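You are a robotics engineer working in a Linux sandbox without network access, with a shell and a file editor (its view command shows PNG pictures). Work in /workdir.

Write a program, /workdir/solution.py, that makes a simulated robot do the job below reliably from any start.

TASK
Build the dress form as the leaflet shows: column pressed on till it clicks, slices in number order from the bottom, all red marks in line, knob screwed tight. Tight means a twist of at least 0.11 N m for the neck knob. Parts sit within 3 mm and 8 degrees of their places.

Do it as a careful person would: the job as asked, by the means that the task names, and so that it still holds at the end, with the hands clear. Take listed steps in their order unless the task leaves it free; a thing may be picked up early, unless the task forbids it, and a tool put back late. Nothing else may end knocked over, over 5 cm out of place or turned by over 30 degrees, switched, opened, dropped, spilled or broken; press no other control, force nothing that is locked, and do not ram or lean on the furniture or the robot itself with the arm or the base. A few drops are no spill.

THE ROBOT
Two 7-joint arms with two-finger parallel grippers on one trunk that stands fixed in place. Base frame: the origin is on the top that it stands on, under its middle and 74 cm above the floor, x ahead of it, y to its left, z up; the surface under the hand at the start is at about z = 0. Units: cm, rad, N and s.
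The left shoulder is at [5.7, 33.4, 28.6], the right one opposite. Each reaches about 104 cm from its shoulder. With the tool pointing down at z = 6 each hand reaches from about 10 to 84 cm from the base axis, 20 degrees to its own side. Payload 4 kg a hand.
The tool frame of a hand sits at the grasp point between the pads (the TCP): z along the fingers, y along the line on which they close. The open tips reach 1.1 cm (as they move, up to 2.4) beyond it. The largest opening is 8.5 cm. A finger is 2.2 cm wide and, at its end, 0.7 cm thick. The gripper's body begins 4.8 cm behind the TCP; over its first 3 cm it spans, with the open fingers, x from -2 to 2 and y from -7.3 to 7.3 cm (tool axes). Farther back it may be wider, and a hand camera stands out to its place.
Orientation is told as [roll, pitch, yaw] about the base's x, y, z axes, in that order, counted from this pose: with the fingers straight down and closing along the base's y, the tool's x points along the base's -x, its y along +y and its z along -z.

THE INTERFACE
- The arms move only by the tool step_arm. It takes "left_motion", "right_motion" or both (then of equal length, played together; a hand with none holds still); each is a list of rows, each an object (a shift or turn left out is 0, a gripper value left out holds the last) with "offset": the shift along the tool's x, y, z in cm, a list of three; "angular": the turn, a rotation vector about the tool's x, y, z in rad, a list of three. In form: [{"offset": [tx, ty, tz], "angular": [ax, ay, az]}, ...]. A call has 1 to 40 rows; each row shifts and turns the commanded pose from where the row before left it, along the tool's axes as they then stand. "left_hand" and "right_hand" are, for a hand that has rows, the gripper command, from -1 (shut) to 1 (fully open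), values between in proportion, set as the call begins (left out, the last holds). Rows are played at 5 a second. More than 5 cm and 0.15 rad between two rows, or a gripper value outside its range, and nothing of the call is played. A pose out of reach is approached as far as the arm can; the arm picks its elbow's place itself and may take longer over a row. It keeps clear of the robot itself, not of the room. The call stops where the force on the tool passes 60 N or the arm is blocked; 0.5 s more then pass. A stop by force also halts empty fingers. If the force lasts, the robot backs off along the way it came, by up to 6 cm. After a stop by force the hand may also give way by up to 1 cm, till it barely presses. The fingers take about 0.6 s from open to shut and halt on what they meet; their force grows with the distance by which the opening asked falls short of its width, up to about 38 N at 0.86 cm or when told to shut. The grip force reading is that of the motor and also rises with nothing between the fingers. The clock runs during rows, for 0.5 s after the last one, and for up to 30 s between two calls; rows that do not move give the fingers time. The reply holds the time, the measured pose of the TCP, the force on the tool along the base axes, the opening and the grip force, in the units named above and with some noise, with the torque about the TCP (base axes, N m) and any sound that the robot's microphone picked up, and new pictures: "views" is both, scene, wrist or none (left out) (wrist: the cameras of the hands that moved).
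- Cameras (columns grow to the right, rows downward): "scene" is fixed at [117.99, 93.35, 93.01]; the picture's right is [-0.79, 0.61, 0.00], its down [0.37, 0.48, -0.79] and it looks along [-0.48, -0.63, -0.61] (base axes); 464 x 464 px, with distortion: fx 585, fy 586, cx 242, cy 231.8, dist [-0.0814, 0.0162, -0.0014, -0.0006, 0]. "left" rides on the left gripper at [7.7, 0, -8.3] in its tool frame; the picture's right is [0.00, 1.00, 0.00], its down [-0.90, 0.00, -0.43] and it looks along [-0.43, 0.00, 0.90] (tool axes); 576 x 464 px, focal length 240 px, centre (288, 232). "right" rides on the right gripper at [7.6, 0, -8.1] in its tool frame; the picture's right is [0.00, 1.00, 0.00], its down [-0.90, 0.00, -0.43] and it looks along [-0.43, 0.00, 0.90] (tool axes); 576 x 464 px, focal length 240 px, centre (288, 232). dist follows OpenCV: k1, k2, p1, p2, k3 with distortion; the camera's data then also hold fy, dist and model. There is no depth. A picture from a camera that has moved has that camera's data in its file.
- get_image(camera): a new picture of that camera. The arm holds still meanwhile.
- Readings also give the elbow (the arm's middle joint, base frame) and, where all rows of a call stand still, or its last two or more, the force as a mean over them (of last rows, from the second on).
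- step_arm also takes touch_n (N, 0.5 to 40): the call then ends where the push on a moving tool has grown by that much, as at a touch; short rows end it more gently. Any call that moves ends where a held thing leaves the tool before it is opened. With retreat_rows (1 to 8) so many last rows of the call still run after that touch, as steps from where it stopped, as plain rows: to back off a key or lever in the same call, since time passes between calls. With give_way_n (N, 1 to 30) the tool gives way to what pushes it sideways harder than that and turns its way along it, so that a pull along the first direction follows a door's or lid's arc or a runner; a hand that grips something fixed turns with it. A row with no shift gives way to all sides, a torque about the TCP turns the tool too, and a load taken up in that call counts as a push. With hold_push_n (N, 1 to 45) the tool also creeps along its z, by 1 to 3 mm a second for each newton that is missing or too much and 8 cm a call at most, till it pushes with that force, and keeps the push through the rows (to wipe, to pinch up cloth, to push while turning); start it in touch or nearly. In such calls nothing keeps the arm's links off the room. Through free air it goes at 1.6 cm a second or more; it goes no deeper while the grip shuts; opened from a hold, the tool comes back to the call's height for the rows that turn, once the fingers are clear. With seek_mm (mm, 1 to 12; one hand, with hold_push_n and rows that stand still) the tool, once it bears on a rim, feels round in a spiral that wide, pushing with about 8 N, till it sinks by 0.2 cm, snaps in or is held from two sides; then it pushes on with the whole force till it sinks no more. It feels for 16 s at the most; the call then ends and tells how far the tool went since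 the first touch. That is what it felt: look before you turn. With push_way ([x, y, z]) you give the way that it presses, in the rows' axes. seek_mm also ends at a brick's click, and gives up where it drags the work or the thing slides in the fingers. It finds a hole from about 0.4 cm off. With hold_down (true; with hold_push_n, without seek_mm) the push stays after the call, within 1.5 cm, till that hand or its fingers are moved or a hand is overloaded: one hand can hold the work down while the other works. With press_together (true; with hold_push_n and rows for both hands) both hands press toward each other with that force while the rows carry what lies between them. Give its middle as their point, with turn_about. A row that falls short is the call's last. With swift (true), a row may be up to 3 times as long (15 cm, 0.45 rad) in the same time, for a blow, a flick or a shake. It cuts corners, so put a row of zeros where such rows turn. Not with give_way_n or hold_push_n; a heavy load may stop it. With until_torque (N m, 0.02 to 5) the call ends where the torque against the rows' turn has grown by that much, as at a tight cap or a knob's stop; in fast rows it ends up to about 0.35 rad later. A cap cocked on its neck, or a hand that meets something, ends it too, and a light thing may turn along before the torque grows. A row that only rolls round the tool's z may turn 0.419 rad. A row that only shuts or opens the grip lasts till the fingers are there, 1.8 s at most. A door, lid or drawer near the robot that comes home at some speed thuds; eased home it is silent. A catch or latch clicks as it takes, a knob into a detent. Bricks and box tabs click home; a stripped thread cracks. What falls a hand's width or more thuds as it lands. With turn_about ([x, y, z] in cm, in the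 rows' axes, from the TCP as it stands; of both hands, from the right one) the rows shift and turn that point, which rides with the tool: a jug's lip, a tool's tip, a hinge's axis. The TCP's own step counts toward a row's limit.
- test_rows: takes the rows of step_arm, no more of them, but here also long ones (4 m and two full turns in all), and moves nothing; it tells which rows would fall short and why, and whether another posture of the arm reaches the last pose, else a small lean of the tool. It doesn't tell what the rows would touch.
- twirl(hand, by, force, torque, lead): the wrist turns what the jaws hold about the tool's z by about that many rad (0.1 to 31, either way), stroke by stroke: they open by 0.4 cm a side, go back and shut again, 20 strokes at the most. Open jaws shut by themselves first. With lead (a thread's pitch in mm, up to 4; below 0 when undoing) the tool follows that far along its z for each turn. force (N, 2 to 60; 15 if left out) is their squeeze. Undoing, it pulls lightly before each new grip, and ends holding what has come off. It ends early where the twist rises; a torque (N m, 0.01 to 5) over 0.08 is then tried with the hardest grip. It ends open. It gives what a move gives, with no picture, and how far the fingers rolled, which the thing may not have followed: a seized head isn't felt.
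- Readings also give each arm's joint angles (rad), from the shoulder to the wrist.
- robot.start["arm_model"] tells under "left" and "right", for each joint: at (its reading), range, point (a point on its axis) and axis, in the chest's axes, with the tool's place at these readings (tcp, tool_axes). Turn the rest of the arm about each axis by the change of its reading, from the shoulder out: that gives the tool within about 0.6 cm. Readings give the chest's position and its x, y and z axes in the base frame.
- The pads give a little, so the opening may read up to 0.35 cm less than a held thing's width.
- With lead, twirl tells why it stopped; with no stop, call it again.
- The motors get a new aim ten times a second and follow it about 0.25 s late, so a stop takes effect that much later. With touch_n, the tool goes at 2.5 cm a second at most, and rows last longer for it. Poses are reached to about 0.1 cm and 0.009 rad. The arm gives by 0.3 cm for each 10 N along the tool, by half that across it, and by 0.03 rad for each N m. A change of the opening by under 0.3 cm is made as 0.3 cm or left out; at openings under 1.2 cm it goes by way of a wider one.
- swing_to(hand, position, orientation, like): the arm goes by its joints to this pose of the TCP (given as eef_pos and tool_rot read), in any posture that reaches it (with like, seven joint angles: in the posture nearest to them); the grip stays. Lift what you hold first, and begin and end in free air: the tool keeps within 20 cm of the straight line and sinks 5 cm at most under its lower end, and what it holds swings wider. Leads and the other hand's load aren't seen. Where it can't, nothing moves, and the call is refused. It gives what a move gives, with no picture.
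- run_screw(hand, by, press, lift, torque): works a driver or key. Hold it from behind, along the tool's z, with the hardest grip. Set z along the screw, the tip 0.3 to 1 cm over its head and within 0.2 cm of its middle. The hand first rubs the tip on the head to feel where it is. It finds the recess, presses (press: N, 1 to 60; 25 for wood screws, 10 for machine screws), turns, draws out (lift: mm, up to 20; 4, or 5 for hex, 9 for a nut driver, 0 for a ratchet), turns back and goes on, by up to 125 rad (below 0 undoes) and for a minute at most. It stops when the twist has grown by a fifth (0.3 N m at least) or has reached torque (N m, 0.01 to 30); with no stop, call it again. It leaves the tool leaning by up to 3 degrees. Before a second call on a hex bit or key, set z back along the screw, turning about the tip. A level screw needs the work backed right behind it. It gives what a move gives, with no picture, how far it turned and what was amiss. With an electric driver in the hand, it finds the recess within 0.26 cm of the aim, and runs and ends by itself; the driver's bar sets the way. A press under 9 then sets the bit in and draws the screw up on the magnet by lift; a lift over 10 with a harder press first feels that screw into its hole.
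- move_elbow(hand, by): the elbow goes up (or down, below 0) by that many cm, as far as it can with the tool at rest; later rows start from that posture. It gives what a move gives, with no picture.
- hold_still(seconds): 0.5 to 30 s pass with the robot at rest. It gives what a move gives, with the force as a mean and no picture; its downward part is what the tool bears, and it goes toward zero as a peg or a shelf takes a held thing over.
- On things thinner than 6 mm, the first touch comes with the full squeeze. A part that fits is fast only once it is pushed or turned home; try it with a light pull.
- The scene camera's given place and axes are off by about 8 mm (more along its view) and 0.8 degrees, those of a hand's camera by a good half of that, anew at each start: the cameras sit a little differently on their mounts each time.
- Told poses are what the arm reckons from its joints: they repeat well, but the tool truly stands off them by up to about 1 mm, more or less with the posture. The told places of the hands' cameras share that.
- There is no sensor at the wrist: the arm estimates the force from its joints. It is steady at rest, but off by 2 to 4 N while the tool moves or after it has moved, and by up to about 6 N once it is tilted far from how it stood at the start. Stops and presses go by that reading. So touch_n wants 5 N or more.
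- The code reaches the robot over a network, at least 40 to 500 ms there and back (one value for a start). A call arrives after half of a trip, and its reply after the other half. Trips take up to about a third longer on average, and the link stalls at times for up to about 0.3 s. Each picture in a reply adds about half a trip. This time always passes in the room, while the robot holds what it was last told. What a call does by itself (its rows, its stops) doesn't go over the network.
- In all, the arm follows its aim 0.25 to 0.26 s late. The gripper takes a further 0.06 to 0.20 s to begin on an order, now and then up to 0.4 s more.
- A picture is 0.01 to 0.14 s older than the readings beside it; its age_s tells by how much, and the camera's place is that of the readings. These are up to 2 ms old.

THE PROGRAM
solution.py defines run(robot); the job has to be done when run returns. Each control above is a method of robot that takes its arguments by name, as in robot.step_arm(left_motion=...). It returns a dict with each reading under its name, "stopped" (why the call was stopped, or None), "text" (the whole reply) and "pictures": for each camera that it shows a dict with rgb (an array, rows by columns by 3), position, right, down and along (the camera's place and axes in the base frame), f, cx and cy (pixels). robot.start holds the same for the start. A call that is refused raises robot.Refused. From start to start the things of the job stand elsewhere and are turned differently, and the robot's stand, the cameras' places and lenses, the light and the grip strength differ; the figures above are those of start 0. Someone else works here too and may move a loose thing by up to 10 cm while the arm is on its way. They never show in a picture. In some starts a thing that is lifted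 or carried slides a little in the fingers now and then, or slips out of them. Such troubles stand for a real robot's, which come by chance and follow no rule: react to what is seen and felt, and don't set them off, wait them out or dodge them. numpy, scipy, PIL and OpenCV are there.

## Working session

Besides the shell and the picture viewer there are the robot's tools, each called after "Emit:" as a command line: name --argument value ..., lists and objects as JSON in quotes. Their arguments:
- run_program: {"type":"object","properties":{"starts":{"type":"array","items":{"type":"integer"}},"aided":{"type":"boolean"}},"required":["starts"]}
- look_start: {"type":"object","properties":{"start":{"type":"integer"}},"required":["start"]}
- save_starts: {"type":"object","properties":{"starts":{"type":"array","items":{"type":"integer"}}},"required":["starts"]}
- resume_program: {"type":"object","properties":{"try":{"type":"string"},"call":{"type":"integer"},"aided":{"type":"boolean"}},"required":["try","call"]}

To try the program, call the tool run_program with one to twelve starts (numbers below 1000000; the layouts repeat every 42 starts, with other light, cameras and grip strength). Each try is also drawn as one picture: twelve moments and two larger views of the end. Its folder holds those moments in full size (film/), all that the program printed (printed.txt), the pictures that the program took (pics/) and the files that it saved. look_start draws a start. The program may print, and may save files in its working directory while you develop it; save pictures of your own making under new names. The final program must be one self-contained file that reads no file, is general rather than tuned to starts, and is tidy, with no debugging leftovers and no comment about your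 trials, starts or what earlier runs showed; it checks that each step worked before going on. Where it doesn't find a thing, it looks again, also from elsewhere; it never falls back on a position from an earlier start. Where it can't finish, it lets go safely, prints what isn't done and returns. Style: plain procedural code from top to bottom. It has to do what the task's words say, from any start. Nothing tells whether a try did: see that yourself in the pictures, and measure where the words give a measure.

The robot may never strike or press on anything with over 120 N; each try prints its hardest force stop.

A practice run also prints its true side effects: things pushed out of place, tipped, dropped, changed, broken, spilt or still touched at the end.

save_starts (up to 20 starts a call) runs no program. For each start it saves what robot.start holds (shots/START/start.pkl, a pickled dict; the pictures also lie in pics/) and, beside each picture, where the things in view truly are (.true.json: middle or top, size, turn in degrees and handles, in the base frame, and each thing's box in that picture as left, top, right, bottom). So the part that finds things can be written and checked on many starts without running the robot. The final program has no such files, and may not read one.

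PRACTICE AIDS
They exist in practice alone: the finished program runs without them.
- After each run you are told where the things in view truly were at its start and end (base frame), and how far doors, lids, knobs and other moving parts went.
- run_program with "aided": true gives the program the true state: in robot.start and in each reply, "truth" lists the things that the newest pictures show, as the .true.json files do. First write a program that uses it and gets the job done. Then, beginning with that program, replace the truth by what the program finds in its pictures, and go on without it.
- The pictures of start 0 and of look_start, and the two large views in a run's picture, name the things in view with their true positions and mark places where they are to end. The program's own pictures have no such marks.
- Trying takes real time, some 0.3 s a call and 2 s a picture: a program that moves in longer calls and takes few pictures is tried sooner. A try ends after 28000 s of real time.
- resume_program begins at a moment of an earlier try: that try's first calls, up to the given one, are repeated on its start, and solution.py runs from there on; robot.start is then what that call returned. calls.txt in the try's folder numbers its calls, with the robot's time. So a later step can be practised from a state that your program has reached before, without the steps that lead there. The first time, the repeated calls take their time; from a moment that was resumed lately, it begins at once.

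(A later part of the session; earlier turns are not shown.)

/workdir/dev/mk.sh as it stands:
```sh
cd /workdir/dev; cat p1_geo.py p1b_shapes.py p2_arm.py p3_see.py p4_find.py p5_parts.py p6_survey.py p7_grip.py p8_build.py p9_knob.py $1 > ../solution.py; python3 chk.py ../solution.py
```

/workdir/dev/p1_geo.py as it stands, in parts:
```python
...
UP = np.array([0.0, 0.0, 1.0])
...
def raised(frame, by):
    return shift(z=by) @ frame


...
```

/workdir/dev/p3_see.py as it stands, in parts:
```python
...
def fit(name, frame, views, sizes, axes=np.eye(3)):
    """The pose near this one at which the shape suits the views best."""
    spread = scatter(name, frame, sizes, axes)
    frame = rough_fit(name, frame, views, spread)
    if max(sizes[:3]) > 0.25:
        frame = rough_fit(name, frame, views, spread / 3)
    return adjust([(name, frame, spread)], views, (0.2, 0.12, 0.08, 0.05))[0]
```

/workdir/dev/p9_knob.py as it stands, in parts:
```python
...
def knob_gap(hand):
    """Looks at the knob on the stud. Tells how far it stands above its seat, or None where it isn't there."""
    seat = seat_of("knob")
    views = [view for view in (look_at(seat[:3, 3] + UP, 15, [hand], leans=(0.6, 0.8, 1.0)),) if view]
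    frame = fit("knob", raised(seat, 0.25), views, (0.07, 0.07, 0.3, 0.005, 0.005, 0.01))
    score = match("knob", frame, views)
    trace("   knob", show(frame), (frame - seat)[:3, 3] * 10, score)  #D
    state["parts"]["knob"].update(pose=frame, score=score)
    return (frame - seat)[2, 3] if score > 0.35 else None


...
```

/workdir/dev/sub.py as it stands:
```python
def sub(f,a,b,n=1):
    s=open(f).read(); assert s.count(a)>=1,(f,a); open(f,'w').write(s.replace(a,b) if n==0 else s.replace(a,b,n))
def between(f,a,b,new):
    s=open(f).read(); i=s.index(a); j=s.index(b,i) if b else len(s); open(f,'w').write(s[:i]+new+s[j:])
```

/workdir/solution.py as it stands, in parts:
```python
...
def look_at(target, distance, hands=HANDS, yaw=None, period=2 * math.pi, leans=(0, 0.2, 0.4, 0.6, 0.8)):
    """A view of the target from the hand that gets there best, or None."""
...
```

View /tmp/m.png

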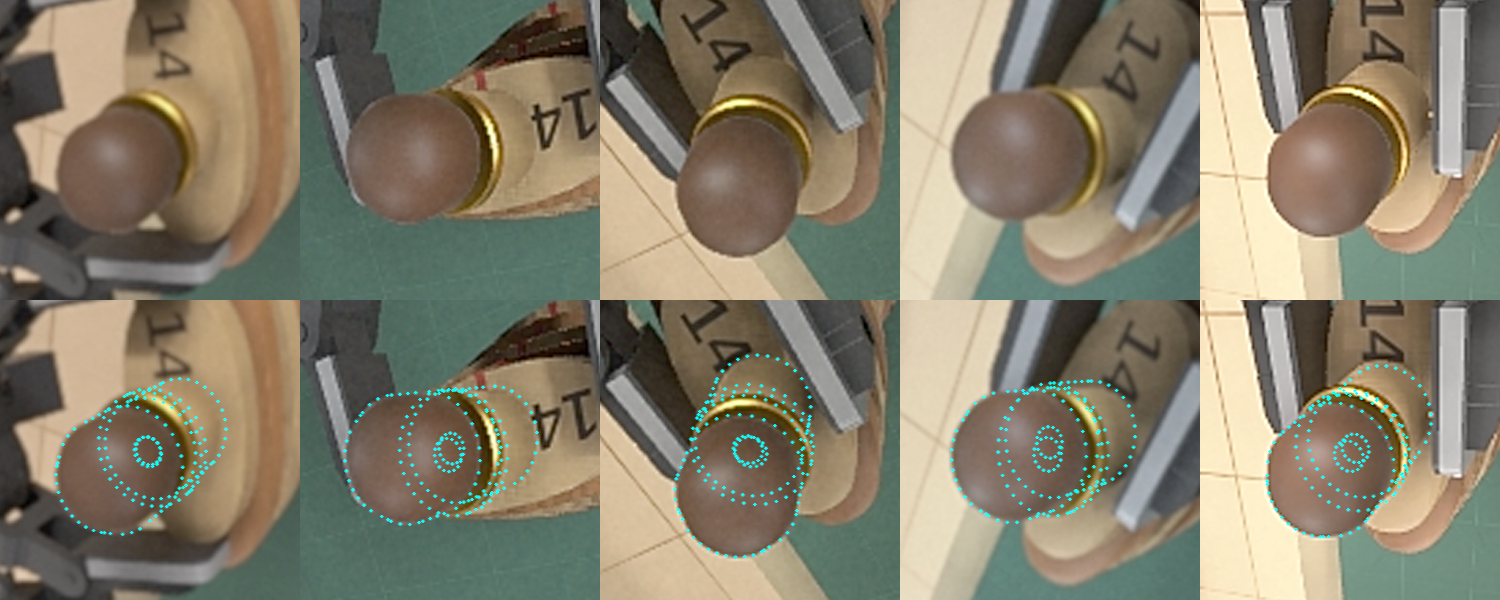

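```bash
cd /workdir/dev; python3 - <<'EOF'
from sub import *
sub('p9_knob.py','''    views = [view for view in (look_at(seat[:3, 3] + UP, 15, [hand], leans=(0.6, 0.8, 1.0)),) if view]
    frame = fit("knob", raised(seat, 0.25), views, (0.07, 0.07, 0.3, 0.005, 0.005, 0.01))
''','''    views = [look_at(seat[:3, 3] + UP, 15, [hand], leans=leans) for leans in ((0, 0.2), (0.6, 0.8, 1.0))]
    views = [view for view in views if view]
    frame = fit("knob", raised(seat, 0.25), views, (0.2, 0.2, 0.3, 0.005, 0.005, 0.01))
''')
sub('p9_knob.py','''"""Looks at the knob on the stud. Tells how far it stands above its seat, or None where it isn't there."""''','''"""Looks at the knob from above and aslant. Tells how far it stands above its seat, or None where it isn't there."""''')
EOF
sh mk.sh; grep -n "twirl" ../runs/018_start85/calls.txt | tail -4; tail -22 ../runs/018_start85/calls.txt | cut -c1-140; grep -n "fingers rolled" ../runs/01[6-8]_start*/printed.txt | awk -F'fingers rolled: ' '{split($1,a,":"); split($2,b," "); s[a[1]]+=b[1]} END{for(k in s) print k, s[k]}' | sort | awk '{printf "%s ", $2} END{print ""}'
```

```text
unused: ['slice_shape', 'label'] dups: []
483:483 1071.2 s twirl
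486:486 1144.0 s twirl
489:489 1172.1 s twirl
476 990.6 s step_arm
477 991.8 s step_arm
478 993.4 s step_arm
479 995.0 s step_arm
480 996.0 s step_arm
481 997.8 s step_arm
482 999.0 s step_arm
483 1071.2 s twirl
484 1072.4 s step_arm
485 1073.4 s step_arm
486 1144.0 s twirl
487 1145.2 s step_arm
488 1146.2 s step_arm
489 1172.1 s twirl
490 1173.7 s step_arm
491 1176.6 s step_arm
492 1176.7 s get_image
493 1181.0 s step_arm
494 1183.7 s swing_to
495 1185.5 s step_arm
496 1187.3 s step_arm
497 1190.9 s step_arm
34.383 33.213 33.231 34.122 34.558 34.541 33.249 35.692 33.248 33.388 34.069 33.58 34.331 33.808 33.964 34.016 34.383 33.371 33.441 33.86 33.964 32.969 34.697 33.598 34.383 33.213 
```

Emit:
run_program --starts '[20,21,22,23,24,25,26,27,28,29]'

```text
start 20: the program ran to its end; ended at 936 s after 503 calls; force stops 0; side effects: none; picture: runs/019_start20/film.png
truly, at the start (base frame, cm): form foot middle [64.2, 4.3, 2.7], turned -85.0 degrees; form slice middle [54.7, 24.3, 2.2], turned 28.0 degrees; form slice middle [44.0, -10.2, 2.2], turned 97.0 degrees; form slice middle [67.8, -12.6, 2.2], turned -72.0 degrees; form slice middle [40.1, 29.6, 2.2], turned -34.0 degrees; form slice middle [44.8, -33.6, 2.2], turned 91.0 degrees; form slice middle [51.5, 42.7, 2.2], turned 133.0 degrees; form slice middle [66.2, 43.9, 1.8], turned 11.0 degrees; form slice middle [53.6, -30.4, 2.2], turned -93.0 degrees; form slice middle [52.1, 13.9, 2.2], turned 104.0 degrees; form slice middle [44.6, -21.6, 2.2], turned 94.0 degrees; form slice middle [67.6, 18.0, 2.2], turned -170.0 degrees; form slice middle [64.4, 29.1, 2.2], turned 107.0 degrees; form slice middle [44.1, 14.2, 2.2], turned 87.0 degrees; form slice middle [56.2, -22.1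, 3.4], turned 87.0 degrees; form neck middle [71.0, -29.9, 1.1], turned 104.0 degrees
truly, at the end (base frame, cm): form foot middle [64.2, 4.3, 2.7], turned -85.0 degrees; form slice middle [64.3, 4.3, 8.2], turned -85.0 degrees; form slice middle [64.4, 4.4, 9.4], turned -85.0 degrees; form slice middle [64.2, 4.4, 10.6], turned -85.0 degrees; form slice middle [64.1, 4.3, 11.8], turned -85.0 degrees; form slice middle [64.1, 4.3, 13.0], turned -85.0 degrees; form slice middle [64.1, 4.3, 14.2], turned -85.0 degrees; form slice middle [64.0, 4.3, 15.4], turned -85.0 degrees; form slice middle [63.9, 4.3, 16.6], turned -85.0 degrees; form slice middle [63.7, 4.3, 17.8], turned -85.0 degrees; form slice middle [63.7, 4.2, 19.0], turned -85.0 degrees; form slice middle [64.0, 4.3, 20.2], turned -85.0 degrees; form slice middle [64.2, 4.3, 21.4], turned -85.0 degrees; form slice middle [64.3, 4.3, 22.6], turned -85.0 degrees; form slice middle [53.3, -19.5, 2.3], turned 140.0 degrees; form neck middle [71.0, -29.9, 1.1], turned 104.0 degrees
3    placed [64.04 4.14 19.26 yaw -84.5 tilt 0.1] [ 0.49 -0.38 -0.4 ] 0.88
 658.0    elbow left 0.95 0.13 (np.float64(0.05282168129756842), np.float64(0.003559684602865328))
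 658.0 pick slice 12 left [64.38 29.07 1.17 yaw 107.2 tilt 0.4] 0.15 0.93 slant 0.0 open 1.2 cost 1.0
 662.3    shut 4.55 4.54 32.5 [ 0.2  -0.04  0.37] [0.3, 0.0, 0.0]
 671.4    elbow left -0.61 -0.16 (np.float64(0.021471721324621627), np.float64(0.0032295983910411038))
 671.4    in hand [1.22 1.32 1.01] [1.16 3.68 1.99] 0.82
 671.4    stack slice 11 [64.06 4.15 19.28 yaw -84.4 tilt 0.0] [ 0.19  0.04 -0.24] 0.89 off axis [-0.73 -0.48]
 674.2    steer [ 0.56 -0.27  0.  ] [ 0.14 -0.43 -0.47]
 676.0    down [ 0.84  0.27 -1.07] False [-1.0, 0.2, 0.0]
 680.7    placed [64.13 4.18 20.45 yaw -84.7 tilt 0.3] [ 0.71  0.31 -0.47] 0.9
 691.6    elbow left 0.7 0.39 (np.float64(0.08611338526187454), np.float64(0.005411633038177349))
 691.6 pick slice 13 left [44.23 14.14 1.15 yaw 87.1 tilt 0.2] 0.14 0.91 slant 0.0 open 1.2 cost 1.04
 696.1    shut 3.8 3.79 32.2 [-0.89 -0.08 -0.24] [-0.3, 1.1, 0.9]
 703.1    in hand [1.54 1.36 0.67] [-2.47 10.24  1.27] 0.75
 703.1    stack slice 12 [64.11 4.16 20.47 yaw -84.7 tilt 0.0] [-0.19 -0.13 -0.32] 0.91 off axis [-0.21 -0.31]
 704.8    steer [ 0.25 -0.07  0.  ] [-0.25  0.07 -0.03]
 706.6    down [-0.35  0.17 -1.13] False [0.0, 1.7, 0.9]
 711.3    placed [64.07 4.16 21.66 yaw -84.6 tilt 0.2] [-0.39  0.01 -0.43] 0.9
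 727.3 pick slice 14 right [56.46 -22.27 1.21 yaw 87.7 tilt 0.8] 0.28 0.95 slant 0.3 open 1.2 cost 2.3
 732.3    shut 3.25 3.23 33.1 [ 0.01 -0.15 -0.11] [1.1, -0.5, -1.1]
 736.0    heard  thud
 736.0    left the tool heard: thud / stopped in row 9 (right hand): the held thing left the tool; the commanded pose is now the measured one 0.0
 737.5    LOST slice 14 [58.79 -15.95 14.95 yaw 148.5 tilt 14.9] 
 737.5    stopped 
 737.5 no glide right [ 0.39  0.72  0.06  1.24  0.05  1.22 -0.89] [64.9 -3.9 31. ] (-1.4788941586718383, array([ 0.29729685,  0.02641159, -0.        ])) [0.13]
 742.3 confirm slice 14 None 0.0 
 749.1 looked again 3 [('slice 14', 0.0), ('neck', 0.59)]
 778.5    far fit collar 0.74 0.85 (np.float64(0.1437406663065387), np.float64(0.0274397851568021))
 778.5 looked again 8 [('slice 14', 0.0)]
 832.3 looked again 18 [('slice 14', 0.0)]
 842.0 confirm slice 14 None 0.0 
 848.7 looked again 3 [('slice 14', 0.0)]
 877.8 looked again 8 [('slice 14', 0.0)]
 931.7 looked again 18 [('slice 14', 0.0)]
Not in place: slice 14, neck, collar, knob

start 21: the program ran to its end; ended at 1021 s after 438 calls; force stops 0; side effects: none; picture: runs/019_start21/film.png
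truly, at the start (base frame, cm): form foot middle [51.5, 7.0, 2.7], turned 90.0 degrees; form slice middle [48.9, 19.2, 2.2], turned 84.0 degrees; form slice middle [39.3, -8.4, 2.2], turned 76.0 degrees; form slice middle [40.1, -31.6, 2.2], turned 152.0 degrees; form slice middle [36.1, 35.6, 2.2], turned -55.0 degrees; form slice middle [62.9, -17.4, 2.2], turned 57.0 degrees; form slice middle [43.9, 38.6, 2.2], turned -92.0 degrees; form slice middle [45.9, 30.1, 2.2], turned 76.0 degrees; form slice middle [59.4, -34.9, 1.9], turned 70.0 degrees; form slice middle [58.3, 24.2, 2.2], turned -101.0 degrees; form slice middle [41.6, -19.3, 2.2], turned 14.0 degrees; form slice middle [56.9, -4.6, 2.2], turned 139.0 degrees; form slice middle [62.6, 34.3, 2.2], turned -76.0 degrees; form slice middle [39.1, 19.2, 2.2], turned 87.0 degrees; form slice middle [48.2, -9.2, 3.4], turned -92.0 degrees; form neck middle [50.3, -24.4, 2.2], turned 68.0 degrees
truly, at the end (base frame, cm): form foot middle [51.5, 7.0, 2.7], turned 90.0 degrees; form slice middle [51.4, 7.0, 8.2], turned 89.0 degrees; form slice middle [51.3, 7.1, 9.4], turned 90.0 degrees; form slice middle [51.4, 7.1, 10.6], turned 90.0 degrees; form slice middle [51.5, 7.1, 11.8], turned 90.0 degrees; form slice middle [51.6, 7.1, 13.0], turned 90.0 degrees; form slice middle [51.6, 7.1, 14.2], turned 90.0 degrees; form slice middle [51.7, 7.1, 15.4], turned 90.0 degrees; form slice middle [51.7, 7.1, 16.6], turned 90.0 degrees; form slice middle [51.9, 7.1, 17.8], turned 90.0 degrees; form slice middle [52.0, 7.1, 19.0], turned 90.0 degrees; form slice middle [51.7, 7.1, 20.2], turned 90.0 degrees; form slice middle [51.6, 7.1, 21.4], turned 90.0 degrees; form slice middle [51.5, 7.1, 22.6], turned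 90.0 degrees; form slice middle [51.5, 7.1, 25.0], turned 90.0 degrees; form neck middle [51.6, 7.0, 25.1], turned 63.0 degrees
1 -0.    0.29] [-0.1, 1.0, 1.3]
 720.3    in hand [-1.38  0.44  0.39] [-8.89 -9.54 17.23] 0.88
 720.3    stack slice 14 [51.54 7.09 22.89 yaw 89.9 tilt 0.0] [-0.21 -0.09 -0.14] 0.95 off axis [-0.27  0.23]
 722.3    steer [-0.07 -0.3  -0.  ] [0.07 0.3  0.33]
 726.8    down [-0.03  0.2  -1.17] False [-0.8, 0.6, 1.1]
 731.3    placed [51.60 7.08 24.11 yaw 44.7 tilt 0.1] [ 0.56 -0.07  0.14] 0.83
 737.9 confirm collar collar 0.78 [37.85 6.90 2.17 yaw -0.1 tilt 0.2]
 746.2 pick collar left [37.86 6.92 2.16 yaw -0.1 tilt 0.2] 0.03 0.75 slant 0.0 open 2.0 cost 0.72
 751.1    shut 2.6 2.66 28.3 [-0.3  -0.19 -0.13] [-1.3, 2.0, 1.4]
 755.7    in hand [0.36 0.43 0.7 ] [ 12.54 -10.29  15.06] 0.79
 755.7    stack neck [51.56 7.09 24.10 yaw 44.7 tilt 0.0] [-0.38  0.12 -0.03] 0.69 off axis [-0.09  0.27]
 757.7    steer [ 0.08 -0.08 -0.  ] [-0.08  0.08  0.05]
 760.2    down [-0.18 -0.02 -0.15] False [-0.7, 1.9, 4.3]
 765.0    placed [51.56 7.03 26.12 yaw -0.3 tilt 0.1] [-0.01 -0.65  0.2 ] 0.81
 773.1 confirm knob knob 0.89 [58.94 45.31 1.18 yaw 67.7 tilt 0.3]
 773.1 bracing plan left 0.0 [ 2.   -1.48  0.  ] 2.56
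 773.1 bracing plan right 0.0 [ 0.   -1.48  0.  ] 2.52
 776.8 pick knob left [58.95 45.30 1.18 yaw 67.6 tilt 0.4] 0.02 0.92 slant 0.0 open 2.0 cost 0.23
 781.9    shut 2.48 2.48 27.1 [ 0.26 -0.44  0.11] [-1.5, -0.2, 1.6]
 792.9 brace right [ 0.15  0.75 -0.02  1.81 -1.66  1.39 -0.59] (np.float64(0.08728804299384717), np.float64(0.0038631099256239347))
 797.5    shut 3.23 3.23 28.0 [-0.44  0.04 -0.32] [-1.2, 2.9, 3.2]
 804.3    in hand [-0.32  0.41  0.73] [-5.28  0.98 -3.86] 0.88
 804.3    stack collar [51.54 7.04 26.10 yaw -0.3 tilt 0.0] [-0.2   0.12 -0.02] 0.8 off axis [-0.3  -0.26]
 807.8    steer [-0.89 -0.13  0.  ] [ 0.49 -0.57 -0.33]
 809.9    down [ 0.59 -0.17  5.47] True [-0.4, 1.5, 1.3]
 817.5    first turn 4.6 [ 0.16  0.61 -0.67  1.17  0.36  1.47  1.49] [0.39 0.83 4.47] [-1.3, 0.1, 4.5] 
 820.5    pull [0.  0.2 0.3] [-0.8, -0.9, -2.0] 1.1 
 822.1    pull [0.  0.7 2.8] [-1.0, -0.2, -6.1] 3.4 
 886.5    twirl [-0.91  2.94] [ 0.3   0.22 -0.4 ] 3.76 3.23 fingers rolled: 14.137 / strokes: 6
 961.2    twirl [-0.87  2.96] [-0.1  -0.28 -1.7 ] 3.76 3.23 fingers rolled: 15.708 / strokes: 6
1000.5    twirl [-0.16  0.12] [ 0.1  -0.28 -0.6 ] 3.72 3.23 fingers rolled: 3.944 / strokes: 4 / stopped: the twist at the wrist rose to the torque asked for
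1006.5    knob [51.54 6.97 26.48 yaw -0.8 tilt 0.3] [ 0.   -0.63  0.79] 0.85
The dress form is built and its knob is tight.

start 22: the program ran to its end; ended at 1019 s after 442 calls; force stops 0; side effects: none; picture: runs/019_start22/film.png
truly, at the start (base frame, cm): form foot middle [51.5, 7.0, 2.7], turned 90.0 degrees; form slice middle [50.2, 20.7, 2.2], turned -67.0 degrees; form slice middle [39.0, -5.2, 2.2], turned 97.0 degrees; form slice middle [62.7, -18.6, 2.2], turned 66.0 degrees; form slice middle [35.5, 37.9, 2.2], turned 145.0 degrees; form slice middle [63.3, -9.2, 2.2], turned -11.0 degrees; form slice middle [51.8, 46.2, 2.2], turned 50.0 degrees; form slice middle [48.8, 34.7, 2.2], turned -153.0 degrees; form slice middle [51.8, -23.9, 2.2], turned -175.0 degrees; form slice middle [64.7, 17.4, 2.0], turned -123.0 degrees; form slice middle [41.9, -21.7, 2.2], turned 95.0 degrees; form slice middle [45.3, -33.3, 2.2], turned 131.0 degrees; form slice middle [58.9, 32.2, 2.2], turned -174.0 degrees; form slice middle [39.1, 19.2, 2.2], turned 87.0 degrees; form slice middle [48.9, -16.6, 3.4], turned 90.0 degrees; form neck middle [58.7, -36.6, 1.1], turned -4.0 degrees
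truly, at the end (base frame, cm): form foot middle [51.5, 7.0, 2.7], turned 90.0 degrees; form slice middle [51.4, 7.0, 8.2], turned 90.0 degrees; form slice middle [51.3, 6.9, 9.4], turned 90.0 degrees; form slice middle [51.4, 6.9, 10.6], turned 90.0 degrees; form slice middle [51.5, 6.9, 11.8], turned 90.0 degrees; form slice middle [51.6, 6.9, 13.0], turned 90.0 degrees; form slice middle [51.6, 6.9, 14.2], turned 90.0 degrees; form slice middle [51.6, 6.9, 15.4], turned 89.0 degrees; form slice middle [51.7, 6.9, 16.6], turned 89.0 degrees; form slice middle [51.9, 6.9, 17.8], turned 89.0 degrees; form slice middle [51.9, 6.9, 19.0], turned 89.0 degrees; form slice middle [51.7, 6.9, 20.2], turned 89.0 degrees; form slice middle [51.5, 6.9, 21.4], turned 90.0 degrees; form slice middle [51.4, 6.9, 22.6], turned 90.0 degrees; form slice middle [51.4, 6.9, 25.0], turned 90.0 degrees; form neck middle [51.4, 7.0, 25.1], turned 7.0 degrees
[ 0.21 -0.74]
 719.6    steer [-0.45 -0.1   0.  ] [ 0.45  0.1  -0.18]
 724.0    down [-0.15  0.3  -0.78] False [-0.9, -1.5, 0.4]
 728.3    placed [51.46 6.87 24.11 yaw -43.9 tilt 0.1] [-0.42 -0.03  0.11] 0.73
 732.2    sweep right [ 0.62  0.57 -0.18  1.85 -0.02  0.63  0.82] [ 0.07  0.89 -0.44  1.74 -0.43  0.77  1.5 ] 1.28
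 736.9 confirm collar collar 0.78 [37.73 6.94 2.17 yaw -0.1 tilt 0.1]
 736.9    sweep right [ 0.07  0.89 -0.44  1.74 -0.44  0.77  1.5 ] [ 0.78  0.7  -0.19  1.57  0.15  0.89  0.55] 1.29
 746.4 pick collar right [37.72 6.94 2.17 yaw -0.1 tilt 0.2] 0.01 0.77 slant 0.0 open 2.0 cost 0.65
 751.1    shut 2.57 2.66 23.2 [0.48 0.26 0.54] [1.6, 0.1, -0.2]
 755.9    in hand [ 0.96 -1.57  0.03] [ -1.64  -7.94 -17.12] 0.72
 755.9    stack neck [51.44 6.93 24.11 yaw -44.1 tilt 0.1] [-0.23  0.57  0.15] 0.8 off axis [-0.44 -0.2 ]
 757.7    steer [ 0.37  0.04 -0.  ] [-0.37 -0.04  0.34]
 760.1    down [-0.07  0.06  0.54] False [-0.8, -1.2, 2.8]
 764.5    placed [51.43 6.89 26.12 yaw 0.8 tilt 0.2] [-0.07 -0.38  0.19] 0.81
 772.8 confirm knob knob 0.75 [44.78 50.79 -0.00 yaw -75.9 tilt 0.3]
 772.8 bracing plan left 0.0 [ 2.   -1.48  0.  ] 2.56
 772.8 bracing plan right 0.0 [ 0.   -1.48  0.  ] 2.59
 776.3 pick knob left [44.78 50.82 -0.01 yaw -76.0 tilt 0.3] 0.03 0.85 slant 0.0 open 2.0 cost 0.33
 781.0    shut 2.5 2.48 24.2 [ 0.43 -0.29  0.28] [-0.1, -3.0, 1.9]
 795.0 brace right [ 0.16  0.75 -0.01  1.81 -1.66  1.4  -0.59] (np.float64(0.057076922156107227), np.float64(0.008105638774692763))
 799.5    shut 3.24 3.23 23.7 [-0.04 -0.34  0.58] [-2.7, -1.9, 1.7]
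 809.6    in hand [0.67 0.71 1.38] [-10.42   8.76   2.92] 0.89
 809.6    stack collar [51.37 7.06 26.08 yaw -0.4 tilt 0.0] [-0.58  1.69 -0.16] 0.75 off axis [-1.09  1.11]
 811.8    steer [-0.19  0.39  0.  ] [ 0.19 -0.39 -0.37]
 814.0    down [ 0.29 -0.49  5.13] True [-0.4, -4.1, 1.3]
 821.5    first turn 4.6 [ 0.28  0.57 -0.45  1.17  0.25  1.46  1.68] [0.49 0.51 3.93] [-1.4, -3.1, 4.8] 
 824.2    pull [0.  0.2 2.1] [-0.5, -3.3, -4.2] 3.1 
 887.6    twirl [-0.83  2.91] [ 0.29 -0.9  -0.6 ] 3.74 3.24 fingers rolled: 13.963 / strokes: 5
 961.7    twirl [-0.84  2.9 ] [ 0.29 -0.6  -1.4 ] 3.74 3.24 fingers rolled: 15.708 / strokes: 6
1000.2    twirl [-0.31  0.78] [ 0.19 -0.4  -0.3 ] 3.71 3.24 fingers rolled: 3.491 / strokes: 4 / stopped: the twist at the wrist rose to the torque asked for
1005.6    knob [51.25 7.04 26.50 yaw -0.6 tilt 0.2] [-1.16 -0.18  0.98] 0.77
The dress form is built and its knob is tight.

start 23: the program ran to its end; ended at 1007 s after 441 calls; force stops 0; side effects: none; picture: runs/019_start23/film.png
truly, at the start (base frame, cm): form foot middle [48.4, -3.2, 2.7], turned 45.0 degrees; form slice middle [57.4, 9.1, 2.2], turned -173.0 degrees; form slice middle [30.9, -3.0, 2.2], turned 52.0 degrees; form slice middle [40.2, -24.4, 2.2], turned 62.0 degrees; form slice middle [56.4, 22.2, 2.2], turned 45.0 degrees; form slice middle [52.2, -16.7, 2.2], turned -20.0 degrees; form slice middle [66.9, 25.7, 2.2], turned 148.0 degrees; form slice middle [68.9, 13.9, 2.2], turned -9.0 degrees; form slice middle [18.2, -31.6, 2.0], turned 63.0 degrees; form slice middle [64.7, 0.0, 2.2], turned 132.0 degrees; form slice middle [23.4, -11.5, 2.2], turned 49.0 degrees; form slice middle [38.1, -10.2, 2.2], turned 39.0 degrees; form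 slice middle [80.1, 9.3, 1.9], turned -165.0 degrees; form slice middle [48.3, 14.2, 2.2], turned 42.0 degrees; form slice middle [28.2, -37.1, 3.4], turned -19.0 degrees; form neck middle [26.9, -27.8, 2.2], turned 94.0 degrees
truly, at the end (base frame, cm): form foot middle [48.4, -3.2, 2.7], turned 45.0 degrees; form slice middle [48.4, -3.1, 8.2], turned 46.0 degrees; form slice middle [48.3, -3.1, 9.4], turned 46.0 degrees; form slice middle [48.5, -3.2, 10.6], turned 45.0 degrees; form slice middle [48.5, -3.3, 11.8], turned 45.0 degrees; form slice middle [48.6, -3.3, 13.0], turned 45.0 degrees; form slice middle [48.6, -3.3, 14.2], turned 45.0 degrees; form slice middle [48.6, -3.3, 15.4], turned 45.0 degrees; form slice middle [48.7, -3.4, 16.6], turned 45.0 degrees; form slice middle [48.8, -3.5, 17.8], turned 46.0 degrees; form slice middle [48.9, -3.6, 19.0], turned 46.0 degrees; form slice middle [48.6, -3.4, 20.2], turned 46.0 degrees; form slice middle [48.5, -3.3, 21.4], turned 46.0 degrees; form slice middle [48.4, -3.3, 22.6], turned 46.0 degrees; form slice middle [48.4, -3.3, 25.0], turned 46.0 degrees; form neck middle [48.4, -3.4, 25.1], turned 77.0 degrees
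717.1    placed [48.47 -3.39 24.10 yaw 0.0 tilt 0.1] [ 0.36 -0.69  0.04] 0.7
 723.7 confirm collar collar 0.82 [38.69 6.51 2.14 yaw 0.2 tilt 0.1]
 723.7    sweep left [ 0.28  1.   -0.02  1.27 -0.27  1.44  1.88] [ 0.74  0.53  0.09  1.89 -0.07  0.72  1.22] 1.08
 730.9 pick collar left [38.68 6.50 2.13 yaw 0.2 tilt 0.1] 0.02 0.8 slant 0.0 open 2.0 cost 0.66
 735.8    shut 2.59 2.66 43.8 [ 0.05 -0.47  0.26] [1.7, -0.5, 1.1]
 740.2    in hand [0.37 1.07 0.05] [15.83  0.73 -4.74] 0.74
 740.2    stack neck [48.47 -3.42 24.11 yaw -0.6 tilt 0.2] [-0.05 -0.3   0.06] 0.77 off axis [ 0.42 -1.73]
 742.0    steer [-0.23  0.31 -0.  ] [ 0.23 -0.31  0.32]
 744.4    down [ 0.23 -0.11  0.12] False [1.2, -0.9, 1.9]
 748.7    placed [48.50 -3.39 26.11 yaw -1.4 tilt 0.1] [0.36 0.33 0.14] 0.83
 754.1 confirm knob knob 0.88 [75.94 24.95 1.21 yaw 67.8 tilt 0.2]
 754.1 bracing plan left 0.11 [ 0.   -1.48  0.8 ] 2.57
 754.1 bracing plan right 1.53 [ 1.   -1.57 -1.6 ] 2.3
 757.7 pick knob left [75.96 24.93 1.21 yaw 67.9 tilt 0.2] 0.03 0.86 slant 0.0 open 2.0 cost 0.74
 763.7    shut 2.48 2.48 43.7 [0.47 0.42 1.03] [0.8, -0.3, 1.3]
 781.9 brace right [-0.17  1.29 -0.83  0.92 -0.61  1.84 -1.2 ] (np.float64(0.11121187043482221), np.float64(0.009332973614146062))
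 786.2    shut 6.59 6.56 43.9 [-0.05 -0.13 -0.11] [-3.6, 0.8, 0.6]
 793.0    in hand [-0.69 -0.2   0.26] [-15.38 -17.53  10.49] 0.9
 793.0    stack collar [48.38 -3.46 26.08 yaw -0.2 tilt 0.1] [-1.24 -0.73 -0.17] 0.78 off axis [-0.46 -2.13]
 795.7    steer [ 1.2  -0.07 -0.  ] [ 0.3  -0.23 -0.1 ]
 797.8    down [ 0.7  -0.33  6.5 ] True [0.2, -0.7, 1.6]
 805.4    first turn 4.57 [ 0.33  0.77 -0.89  0.98  0.55  1.62  2.27] [-0.2   1.77  5.8 ] [4.1, -0.1, 5.9] 
 808.1    pull [-0.1  0.3  0.6] [3.9, -2.9, -1.2] 1.0 
 809.7    pull [0.  0.4 2. ] [2.5, -2.9, -4.9] 3.4 
 885.3    twirl [-0.82  2.79] [ 1.11  0.43 -1.4 ] 3.74 6.59 fingers rolled: 16.232 / strokes: 6
 960.2    twirl [-0.8   2.81] [ 2.01 -0.07 -1.  ] 3.74 6.59 fingers rolled: 15.708 / strokes: 6
 986.2    twirl [-0.47  1.41] [ 1.11  0.53 -0.1 ] 3.74 6.59 fingers rolled: 1.257 / strokes: 3 / stopped: the twist at the wrist rose to the torque asked for
 992.9    elbow left -0.77 -0.47 (np.float64(0.05987367777982307), np.float64(0.0052644344859736625))
 992.9    knob [48.42 -3.47 26.47 yaw 0.0 tilt 0.1] [ 0.42 -0.07  0.72] 0.87
1005.2    elbow right -0.69 -0.54 (np.float64(0.21840329667841699), np.float64(0.0035061528150706687))
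The dress form is built and its knob is tight.

start 24: the program ran to its end; ended at 1005 s after 421 calls; force stops 0; side effects: none; picture: runs/019_start24/film.png
truly, at the start (base frame, cm): form foot middle [56.5, 2.0, 2.7], turned 90.0 degrees; form slice middle [53.9, 14.2, 2.2], turned 84.0 degrees; form slice middle [43.6, -7.1, 2.2], turned -62.0 degrees; form slice middle [67.8, -18.9, 2.2], turned 171.0 degrees; form slice middle [41.2, 32.9, 2.2], turned 105.0 degrees; form slice middle [56.4, -20.9, 2.2], turned -11.0 degrees; form slice middle [55.8, 46.8, 1.0], turned 75.0 degrees; form slice middle [51.0, 24.1, 2.2], turned -103.0 degrees; form slice middle [69.8, -37.5, 1.9], turned -93.0 degrees; form slice middle [68.9, 11.3, 2.2], turned 159.0 degrees; form slice middle [44.8, -34.5, 2.2], turned -97.0 degrees; form slice middle [66.2, -26.9, 2.2], turned -8.0 degrees; form slice middle [68.3, 35.8, 2.2], turned 87.0 degrees; form slice middle [44.1, 14.2, 2.2], turned 87.0 degrees; form slice middle [52.6, -32.9, 3.4], turned -64.0 degrees; form neck middle [68.8, -9.7, 2.2], turned -174.0 degrees
truly, at the end (base frame, cm): form foot middle [56.5, 2.0, 2.7], turned 90.0 degrees; form slice middle [56.4, 2.0, 8.2], turned 90.0 degrees; form slice middle [56.4, 2.0, 9.4], turned 90.0 degrees; form slice middle [56.5, 2.0, 10.6], turned 90.0 degrees; form slice middle [56.6, 2.0, 11.8], turned 90.0 degrees; form slice middle [56.7, 2.0, 13.0], turned 90.0 degrees; form slice middle [56.6, 2.0, 14.2], turned 90.0 degrees; form slice middle [56.7, 2.0, 15.4], turned 90.0 degrees; form slice middle [56.8, 2.0, 16.6], turned 90.0 degrees; form slice middle [57.0, 2.0, 17.8], turned 90.0 degrees; form slice middle [57.0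, 1.9, 19.0], turned 90.0 degrees; form slice middle [56.7, 1.9, 20.2], turned 90.0 degrees; form slice middle [56.5, 1.9, 21.4], turned 91.0 degrees; form slice middle [56.5, 1.8, 22.6], turned 91.0 degrees; form slice middle [56.5, 1.9, 25.0], turned 91.0 degrees; form neck middle [56.7, 1.9, 25.1], turned -172.0 degrees
0.18 -0.  ] [0.04 0.18 0.12]
 693.7    down [ 0.44 -0.22 -0.88] False [-2.1, -1.4, 0.7]
 698.6    placed [56.51 1.85 24.12 yaw -44.3 tilt 0.0] [-0.03  0.44  0.16] 0.71
 707.4 confirm collar collar 0.81 [42.75 1.88 2.15 yaw -0.1 tilt 0.4]
 707.4    sweep right [-0.21  0.86 -0.53  2.1  -1.08  0.33  2.48] [ 0.93  0.69  0.29  1.6  -0.24  0.89  1.02] 1.3
 716.3 pick collar right [42.74 1.86 2.15 yaw -0.1 tilt 0.4] 0.02 0.82 slant 0.0 open 2.0 cost 0.66
 721.6    shut 2.56 2.66 37.9 [ 0.06  0.23 -0.46] [-2.4, -0.2, 1.7]
 727.5    in hand [ 0.77 -0.76 -0.62] [  4.48 -15.66 -13.15] 0.73
 727.5    stack neck [56.52 1.86 24.10 yaw -44.3 tilt 0.0] [ 0.11  0.09 -0.01] 0.78 off axis [ 0.12 -0.25]
 730.6    steer [-0.65 -0.31  0.  ] [-0.35  0.11 -0.71]
 733.1    down [ 0.05 -0.19  0.99] False [-1.4, -0.4, 4.2]
 738.4    placed [56.55 1.79 26.11 yaw 1.0 tilt 0.2] [ 0.31 -0.71  0.12] 0.75
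 745.4 confirm knob knob 0.9 [45.61 40.08 1.20 yaw 33.1 tilt 0.1]
 745.4 bracing plan left 0.0 [ 2.   -1.48  0.  ] 2.58
 745.4 bracing plan right 0.0 [ 0.   -1.48  0.  ] 2.56
 753.6    elbow right 0.74 0.55 (np.float64(0.09219544457293288), np.float64(0.0037408549713490572))
 759.1 pick knob left [45.52 40.19 1.20 yaw 33.7 tilt 0.4] 0.14 0.88 slant 0.0 open 2.0 cost 0.99
 764.3    shut 2.48 2.48 38.3 [0.04 0.07 0.27] [1.8, -0.7, -0.5]
 779.2 brace right [ 0.04  0.82 -0.01  1.63 -1.54  1.47 -0.7 ] (np.float64(0.052045240451408015), np.float64(0.006232026570534207))
 783.9    shut 3.24 3.23 37.4 [ 0.39 -0.49  0.88] [-3.7, -0.7, -1.3]
 790.0    in hand [-0.38  0.15  0.48] [-8.   10.5  17.96] 0.82
 790.0    stack collar [56.59 1.90 26.10 yaw 0.8 tilt 0.1] [ 0.41  1.09 -0.02] 0.8 off axis [0.84 0.13]
 793.4    steer [-1.09 -0.67 -0.  ] [ 0.49 -0.73 -0.55]
 795.9    down [-0.41 -0.53  6.75] True [0.8, -0.7, -0.8]
 802.3    first turn 3.76 [ 0.29  0.8  -0.72  0.82  0.49  1.64  2.34] [-0.41  0.37  5.75] [-1.2, -2.4, 2.4] 
 805.3    pull [ 0.  -0.2  0.4] [-0.1, -3.4, -3.1] 1.4 
 807.0    pull [-0.2  0.   2.1] [0.9, -4.1, -6.4] 4.3 
 884.0    twirl [-0.69  2.88] [ 0.35 -0.32  1.  ] 3.79 3.24 fingers rolled: 16.232 / strokes: 6
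 957.7    twirl [-0.64  2.72] [-0.05 -0.12 -2.4 ] 3.79 3.24 fingers rolled: 15.533 / strokes: 6
 986.0    twirl [-0.32  1.23] [-0.15 -0.02  0.2 ] 3.76 3.24 fingers rolled: 2.496 / strokes: 3 / stopped: the twist at the wrist rose to the torque asked for
 992.0    knob [56.49 1.87 26.48 yaw 0.7 tilt 0.2] [-1.09 -0.31  0.84] 0.79
The dress form is built and its knob is tight.

start 25: the program ran to its end; ended at 1023 s after 434 calls; force stops 0; side effects: none; picture: runs/019_start25/film.png
truly, at the start (base frame, cm): form foot middle [48.4, -3.2, 2.7], turned 45.0 degrees; form slice middle [53.5, 9.1, 2.2], turned -124.0 degrees; form slice middle [13.9, -18.6, 2.2], turned -111.0 degrees; form slice middle [47.5, -21.3, 2.2], turned -22.0 degrees; form slice middle [56.4, 22.2, 2.2], turned 45.0 degrees; form slice middle [52.3, -14.7, 2.2], turned -44.0 degrees; form slice middle [59.8, 29.9, 2.2], turned 147.0 degrees; form slice middle [80.4, 16.4, 2.2], turned 154.0 degrees; form slice middle [36.9, -26.9, 2.2], turned 133.0 degrees; form slice middle [64.5, 0.0, 2.2], turned -121.0 degrees; form slice middle [23.4, -11.4, 2.2], turned 49.0 degrees; form slice middle [35.1, -7.0, 2.2], turned -158.0 degrees; form slice middle [74.9, 7.7, 2.2], turned 117.0 degrees; form slice middle [48.3, 14.2, 2.2], turned 42.0 degrees; form slice middle [19.6, -32.2, 3.4], turned 53.0 degrees; form neck middle [19.2, -25.4, 2.2], turned -24.0 degrees
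truly, at the end (base frame, cm): form foot middle [48.5, -3.2, 2.7], turned 45.0 degrees; form slice middle [48.4, -3.1, 8.2], turned 45.0 degrees; form slice middle [48.3, -3.1, 9.4], turned 45.0 degrees; form slice middle [48.4, -3.2, 10.6], turned 45.0 degrees; form slice middle [48.6, -3.3, 11.8], turned 45.0 degrees; form slice middle [48.6, -3.3, 13.0], turned 44.0 degrees; form slice middle [48.6, -3.3, 14.2], turned 44.0 degrees; form slice middle [48.6, -3.3, 15.4], turned 44.0 degrees; form slice middle [48.6, -3.4, 16.6], turned 45.0 degrees; form slice middle [48.7, -3.5, 17.8], turned 45.0 degrees; form slice middle [48.8, -3.5, 19.0], turned 45.0 degrees; form slice middle [48.6, -3.3, 20.2], turned 45.0 degrees; form slice middle [48.5, -3.1, 21.4], turned 44.0 degrees; form slice middle [48.5, -3.1, 22.6], turned 44.0 degrees; form slice middle [48.5, -3.1, 25.0], turned 44.0 degrees; form neck middle [48.5, -3.2, 25.1], turned -22.0 degrees
 0.   -1.48  0.8 ] 2.57
 724.0 bracing plan right 1.41 [ 1.   -1.57 -1.6 ] 2.32
 727.5 pick knob left [84.94 23.31 -0.00 yaw 72.1 tilt 0.3] 0.01 0.92 slant 0.3 open 1.2 cost 9.11
 733.1    shut 2.48 2.48 32.4 [ 0.07 -0.36 -0.44] [-0.9, 1.2, 0.1]
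 734.7    places 12 fall 0.0
 748.2    elbow left 0.67 0.2 (np.float64(0.028311911188893427), np.float64(0.0015780101038507302))
 748.2    in hand [-1.02  0.98  0.91] [-10.07 -13.27 -11.67] 0.82
 752.0 put down [63.63 7.03 1.20 yaw 90.0 tilt 0.0] False [-0.25 -0.34 -0.91] [-0.8, 4.0, 1.3]
 762.9    elbow left -0.67 -0.18 (np.float64(0.05096552817125897), np.float64(0.0042908410493269315))
 762.9 confirm knob knob 0.87 [63.64 7.01 1.22 yaw 76.1 tilt 0.1]
 762.9 bracing plan left 0.08 [ 0.   -1.48  0.8 ] 2.57
 762.9 bracing plan right 1.41 [ 1.   -1.57 -1.6 ] 2.32
 767.9 pick knob left [63.69 7.01 1.22 yaw 76.0 tilt 0.1] 0.05 0.91 slant 0.0 open 2.0 cost 0.26
 773.4    shut 2.48 2.48 31.8 [-0.01 -0.15 -0.26] [-0.3, 1.6, -0.6]
 780.0    elbow left 0.66 0.44 (np.float64(0.09110433579144592), np.float64(0.005066901155806836))
 788.0 brace right [-0.17  1.28 -0.82  0.94 -0.63  1.82 -1.18] (np.float64(0.08456648049776742), np.float64(0.009097099347270595))
 793.1    shut 6.59 6.56 32.0 [0.58 0.28 0.39] [1.2, 2.8, 2.3]
 799.8    in hand [-1.35 -0.16  1.01] [ 0.22 -5.68 -7.37] 0.83
 799.8    stack collar [48.48 -3.19 26.10 yaw -2.1 tilt 0.0] [ 0.05 -0.02  0.02] 0.77 off axis [0.45 0.37]
 803.6    steer [ 0.64 -0.25  0.  ] [-0.54  0.05 -0.55]
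 805.9    down [ 0.36 -0.75  6.05] True [1.6, 2.3, -0.9]
 813.6    first turn 4.6 [ 0.33  0.77 -0.92  0.99  0.58  1.61  1.92] [-0.34 -0.25  4.95] [1.9, 1.6, 4.9] 
 816.8    pull [-0.3  0.3  0.2] [2.2, 0.5, -1.1] 0.2 
 818.6    pull [0.1 0.  2.1] [3.8, 0.7, -4.4] 1.7 
 820.4    pull [-0.4 -0.1  3.9] [3.4, 1.8, -7.8] 4.4 
 883.9    twirl [-0.84  2.82] [ 1.    0.75 -0.2 ] 3.76 6.59 fingers rolled: 13.439 / strokes: 5
 958.7    twirl [-0.81  2.83] [ 1.2   1.05 -2.5 ] 3.76 6.59 fingers rolled: 15.708 / strokes: 6
 999.6    twirl [-0.25  0.52] [ 0.5   0.35 -0.3 ] 3.72 6.59 fingers rolled: 4.381 / strokes: 4 / stopped: the twist at the wrist rose to the torque asked for
1007.8    elbow left -0.61 -0.43 (np.float64(0.034058189217698084), np.float64(0.005450580443881893))
1007.8    knob [48.49 -3.20 26.49 yaw -1.9 tilt 0.1] [ 0.14 -0.06  0.9 ] 0.77
1021.0    elbow right -0.69 -0.51 (np.float64(0.1445683229480064), np.float64(0.0035755145337175356))
The dress form is built and its knob is tight.

start 26: the program ran to its end; ended at 995 s after 411 calls; force stops 0; side effects: none; picture: runs/019_start26/film.png
truly, at the start (base frame, cm): form foot middle [56.5, 2.0, 2.7], turned 90.0 degrees; form slice middle [53.9, 14.2, 2.2], turned 84.0 degrees; form slice middle [44.0, -10.2, 2.2], turned 97.0 degrees; form slice middle [62.3, -37.3, 2.2], turned -116.0 degrees; form slice middle [43.3, 28.4, 2.2], turned -13.0 degrees; form slice middle [70.2, -8.6, 1.8], turned 52.0 degrees; form slice middle [51.7, 35.0, 2.2], turned -2.0 degrees; form slice middle [54.4, 24.0, 2.2], turned -172.0 degrees; form slice middle [46.4, -33.3, 2.2], turned -112.0 degrees; form slice middle [64.2, 14.2, 2.2], turned 90.0 degrees; form slice middle [44.6, -21.6, 2.2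], turned 94.0 degrees; form slice middle [54.1, -10.2, 2.2], turned 84.0 degrees; form slice middle [67.6, 40.3, 2.2], turned 141.0 degrees; form slice middle [44.1, 14.2, 2.2], turned 87.0 degrees; form slice middle [61.2, -21.6, 3.4], turned -59.0 degrees; form neck middle [71.4, -23.9, 1.1], turned -104.0 degrees
truly, at the end (base frame, cm): form foot middle [56.5, 2.0, 2.7], turned 90.0 degrees; form slice middle [56.4, 2.0, 8.2], turned 90.0 degrees; form slice middle [56.3, 2.0, 9.4], turned 90.0 degrees; form slice middle [56.5, 1.9, 10.6], turned 90.0 degrees; form slice middle [56.6, 1.9, 11.8], turned 91.0 degrees; form slice middle [56.6, 1.9, 13.0], turned 91.0 degrees; form slice middle [56.6, 1.9, 14.2], turned 91.0 degrees; form slice middle [56.6, 1.9, 15.4], turned 90.0 degrees; form slice middle [56.7, 2.0, 16.6], turned 90.0 degrees; form slice middle [56.9, 2.0, 17.8], turned 91.0 degrees; form slice middle [56.9, 2.0, 19.0], turned 91.0 degrees; form slice middle [56.6, 2.0, 20.2], turned 90.0 degrees; form slice middle [56.4, 2.0, 21.4], turned 91.0 degrees; form slice middle [56.3, 2.0, 22.6], turned 91.0 degrees; form slice middle [56.3, 2.0, 25.0], turned 91.0 degrees; form neck middle [56.4, 1.9, 25.1], turned 20.0 degrees
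1, -1.1]
 699.9    in hand [-0.4   0.33  1.05] [-1.05 -7.95 -0.57] 0.78
 699.9    stack slice 14 [56.52 1.76 22.88 yaw 90.6 tilt 0.3] [-0.61 -1.29 -0.25] 0.97 off axis [-0.38 -1.63]
 701.7    steer [ 0.38 -0.26 -0.  ] [-0.38  0.26  0.47]
 706.1    down [ 0.42 -0.04 -0.43] False [-1.1, -1.3, -1.2]
 710.7    placed [56.59 1.75 24.11 yaw -134.6 tilt 0.1] [ 0.62 -0.09  0.14] 0.65
 716.7 confirm collar collar 0.81 [42.82 1.81 2.17 yaw -0.1 tilt 0.2]
 724.4 pick collar left [42.88 1.82 2.16 yaw 1.3 tilt 0.4] 0.06 0.79 slant 0.0 open 2.0 cost 0.66
 728.9    shut 2.64 2.66 36.0 [ 0.07 -0.29  0.03] [-2.3, -0.5, -0.3]
 734.1    in hand [0.28 0.87 0.7 ] [  1.34 -13.37 -28.32] 0.77
 734.1    stack neck [56.58 1.73 24.11 yaw -135.3 tilt 0.2] [-0.09 -0.18  0.07] 0.67 off axis [ 0.15 -1.89]
 736.9    steer [ 0.2  -0.47 -0.  ] [-0.2   0.37  0.29]
 739.5    down [ 0.4  -0.03 -0.11] False [-1.3, -1.3, -0.6]
 744.0    placed [56.57 1.72 26.11 yaw -45.3 tilt 0.0] [-0.04 -0.1   0.06] 0.8
 750.7 confirm knob knob 0.81 [40.61 36.51 1.18 yaw -36.2 tilt 0.4]
 750.7 bracing plan left 0.0 [ 2.   -1.48  0.  ] 2.59
 750.7 bracing plan right 0.0 [ 0.   -1.48  0.  ] 2.55
 754.1 pick knob left [40.63 36.54 1.18 yaw -36.1 tilt 0.4] 0.04 0.85 slant 0.0 open 2.0 cost 0.91
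 758.7    shut 2.48 2.48 35.9 [-0.04  0.05  0.35] [-2.5, -0.7, -0.8]
 774.7 brace right [ 0.03  0.82 -0.02  1.63 -1.53  1.47 -0.7 ] (np.float64(0.07594855700654841), np.float64(0.004441195586579979))
 779.3    shut 3.23 3.23 35.4 [ 0.16 -0.57 -0.32] [0.6, 0.6, -0.1]
 783.1    in hand [-1.03  0.94  0.66] [-11.72 -12.61  14.74] 0.85
 783.1    stack collar [56.33 1.76 26.10 yaw -44.7 tilt 0.1] [-2.39  0.43  0.  ] 0.79 off axis [-2.29 -1.57]
 785.9    steer [-1.05 -0.   -0.  ] [ 0.85 -0.1   1.57]
 788.0    down [-0.35 -0.3   5.97] False [-0.6, -2.4, 7.0]
 794.8    first turn 4.02 [ 0.24  0.87 -0.97  0.8   0.69  1.71  2.38] [0.95 0.2  5.27] [-1.0, 0.7, 6.0] 
 797.5    pull [-0.1 -0.2  0.4] [0.0, 0.8, -1.7] 1.8 
 799.1    pull [ 0.  -0.7  1.6] [1.0, 1.5, -4.2] 3.4 
 874.3    twirl [-0.68  2.82] [ 0.36  0.55 -2.8 ] 3.76 3.23 fingers rolled: 16.057 / strokes: 6
 947.8    twirl [-0.67  2.82] [ 1.16  0.95 -3.3 ] 3.81 3.23 fingers rolled: 15.708 / strokes: 6
 976.3    twirl [-0.36  1.37] [0.76 0.25 0.3 ] 3.76 3.23 fingers rolled: 2.199 / strokes: 3 / stopped: the twist at the wrist rose to the torque asked for
 982.0    knob [56.30 1.81 26.54 yaw -44.9 tilt 0.1] [-0.34  0.43  1.45] 0.62
The dress form is built and its knob is tight.

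start 27: the program ran to its end; ended at 1131 s after 488 calls; force stops 0; side effects: none; picture: runs/019_start27/film.png
truly, at the start (base frame, cm): form foot middle [50.2, 0.3, 2.7], turned -46.0 degrees; form slice middle [36.5, 7.7, 2.2], turned 85.0 degrees; form slice middle [48.9, -15.0, 2.2], turned 142.0 degrees; form slice middle [73.4, -12.1, 2.2], turned -43.0 degrees; form slice middle [20.9, 13.2, 2.2], turned 55.0 degrees; form slice middle [64.0, 3.4, 2.2], turned -71.0 degrees; form slice middle [14.4, 29.6, 1.0], turned -136.0 degrees; form slice middle [26.4, 21.5, 2.2], turned 13.0 degrees; form slice middle [68.5, -33.3, 2.2], turned 57.0 degrees; form slice middle [48.3, 17.4, 2.2], turned -40.0 degrees; form slice middle [63.5, -27.4, 2.2], turned -142.0 degrees; form slice middle [57.4, -9.7, 2.2], turned -151.0 degrees; form slice middle [40.7, 28.5, 2.2], turned -29.0 degrees; form slice middle [32.4, -1.4, 2.2], turned -59.0 degrees; form slice middle [58.0, -21.4, 3.4], turned -166.0 degrees; form neck middle [79.6, -28.4, 1.1], turned 48.0 degrees
truly, at the end (base frame, cm): form foot middle [50.2, 0.3, 2.7], turned -46.0 degrees; form slice middle [50.3, 0.4, 8.2], turned -46.0 degrees; form slice middle [50.3, 0.4, 9.4], turned -46.0 degrees; form slice middle [50.2, 0.3, 10.6], turned -46.0 degrees; form slice middle [50.2, 0.3, 11.8], turned -46.0 degrees; form slice middle [50.1, 0.3, 13.0], turned -46.0 degrees; form slice middle [50.1, 0.3, 14.2], turned -46.0 degrees; form slice middle [50.1, 0.3, 15.4], turned -46.0 degrees; form slice middle [50.0, 0.2, 16.6], turned -46.0 degrees; form slice middle [49.9, 0.1, 17.8], turned -45.0 degrees; form slice middle [49.9, 0.0, 19.0], turned -45.0 degrees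; form slice middle [50.1, 0.2, 20.2], turned -45.0 degrees; form slice middle [50.3, 0.3, 21.4], turned -45.0 degrees; form slice middle [50.4, 0.4, 22.6], turned -45.0 degrees; form slice middle [50.4, 0.3, 25.0], turned -45.0 degrees; form neck middle [50.3, 0.3, 25.1], turned -13.0 degrees
7 -0.37  1.56 -0.04  0.68  1.08] 3.26
 827.9    in hand [-0.46  0.72  0.29] [ -8.97 -13.     6.83] 0.84
 831.2 put down [60.50 -13.71 2.44 yaw -18.8 tilt 90.0] False [ 0.21  0.23 -0.03] [-2.4, -1.0, 4.2]
 838.7 confirm knob knob 0.84 [60.55 -13.64 2.48 yaw 32.4 tilt 90.7]
 838.7 bracing plan left 1.67 [ 3.   -1.57 -1.6 ] 2.32
 838.7 bracing plan right 0.95 [ 2.   -1.39 -1.6 ] 1.61
 846.0    elbow right -0.85 -0.18 (np.float64(0.03827339605334782), np.float64(0.0029501892915000994))
 846.0 pick knob right [60.56 -13.65 2.48 yaw 33.5 tilt 90.7] 0.01 0.93 slant 0.75 open 2.0 cost 9.83
 850.8    shut 2.48 2.48 38.0 [ 0.17 -0.2   0.05] [0.4, -0.2, -2.1]
 852.2    places 11 fall 0.0
 867.7    in hand [-0.96  0.72  0.58] [  3.99  16.72 -12.02] 0.81
 871.1 put down [33.21 6.34 1.20 yaw -60.0 tilt 0.0] False [-0.   -0.22  0.35] [-1.4, -1.5, 5.2]
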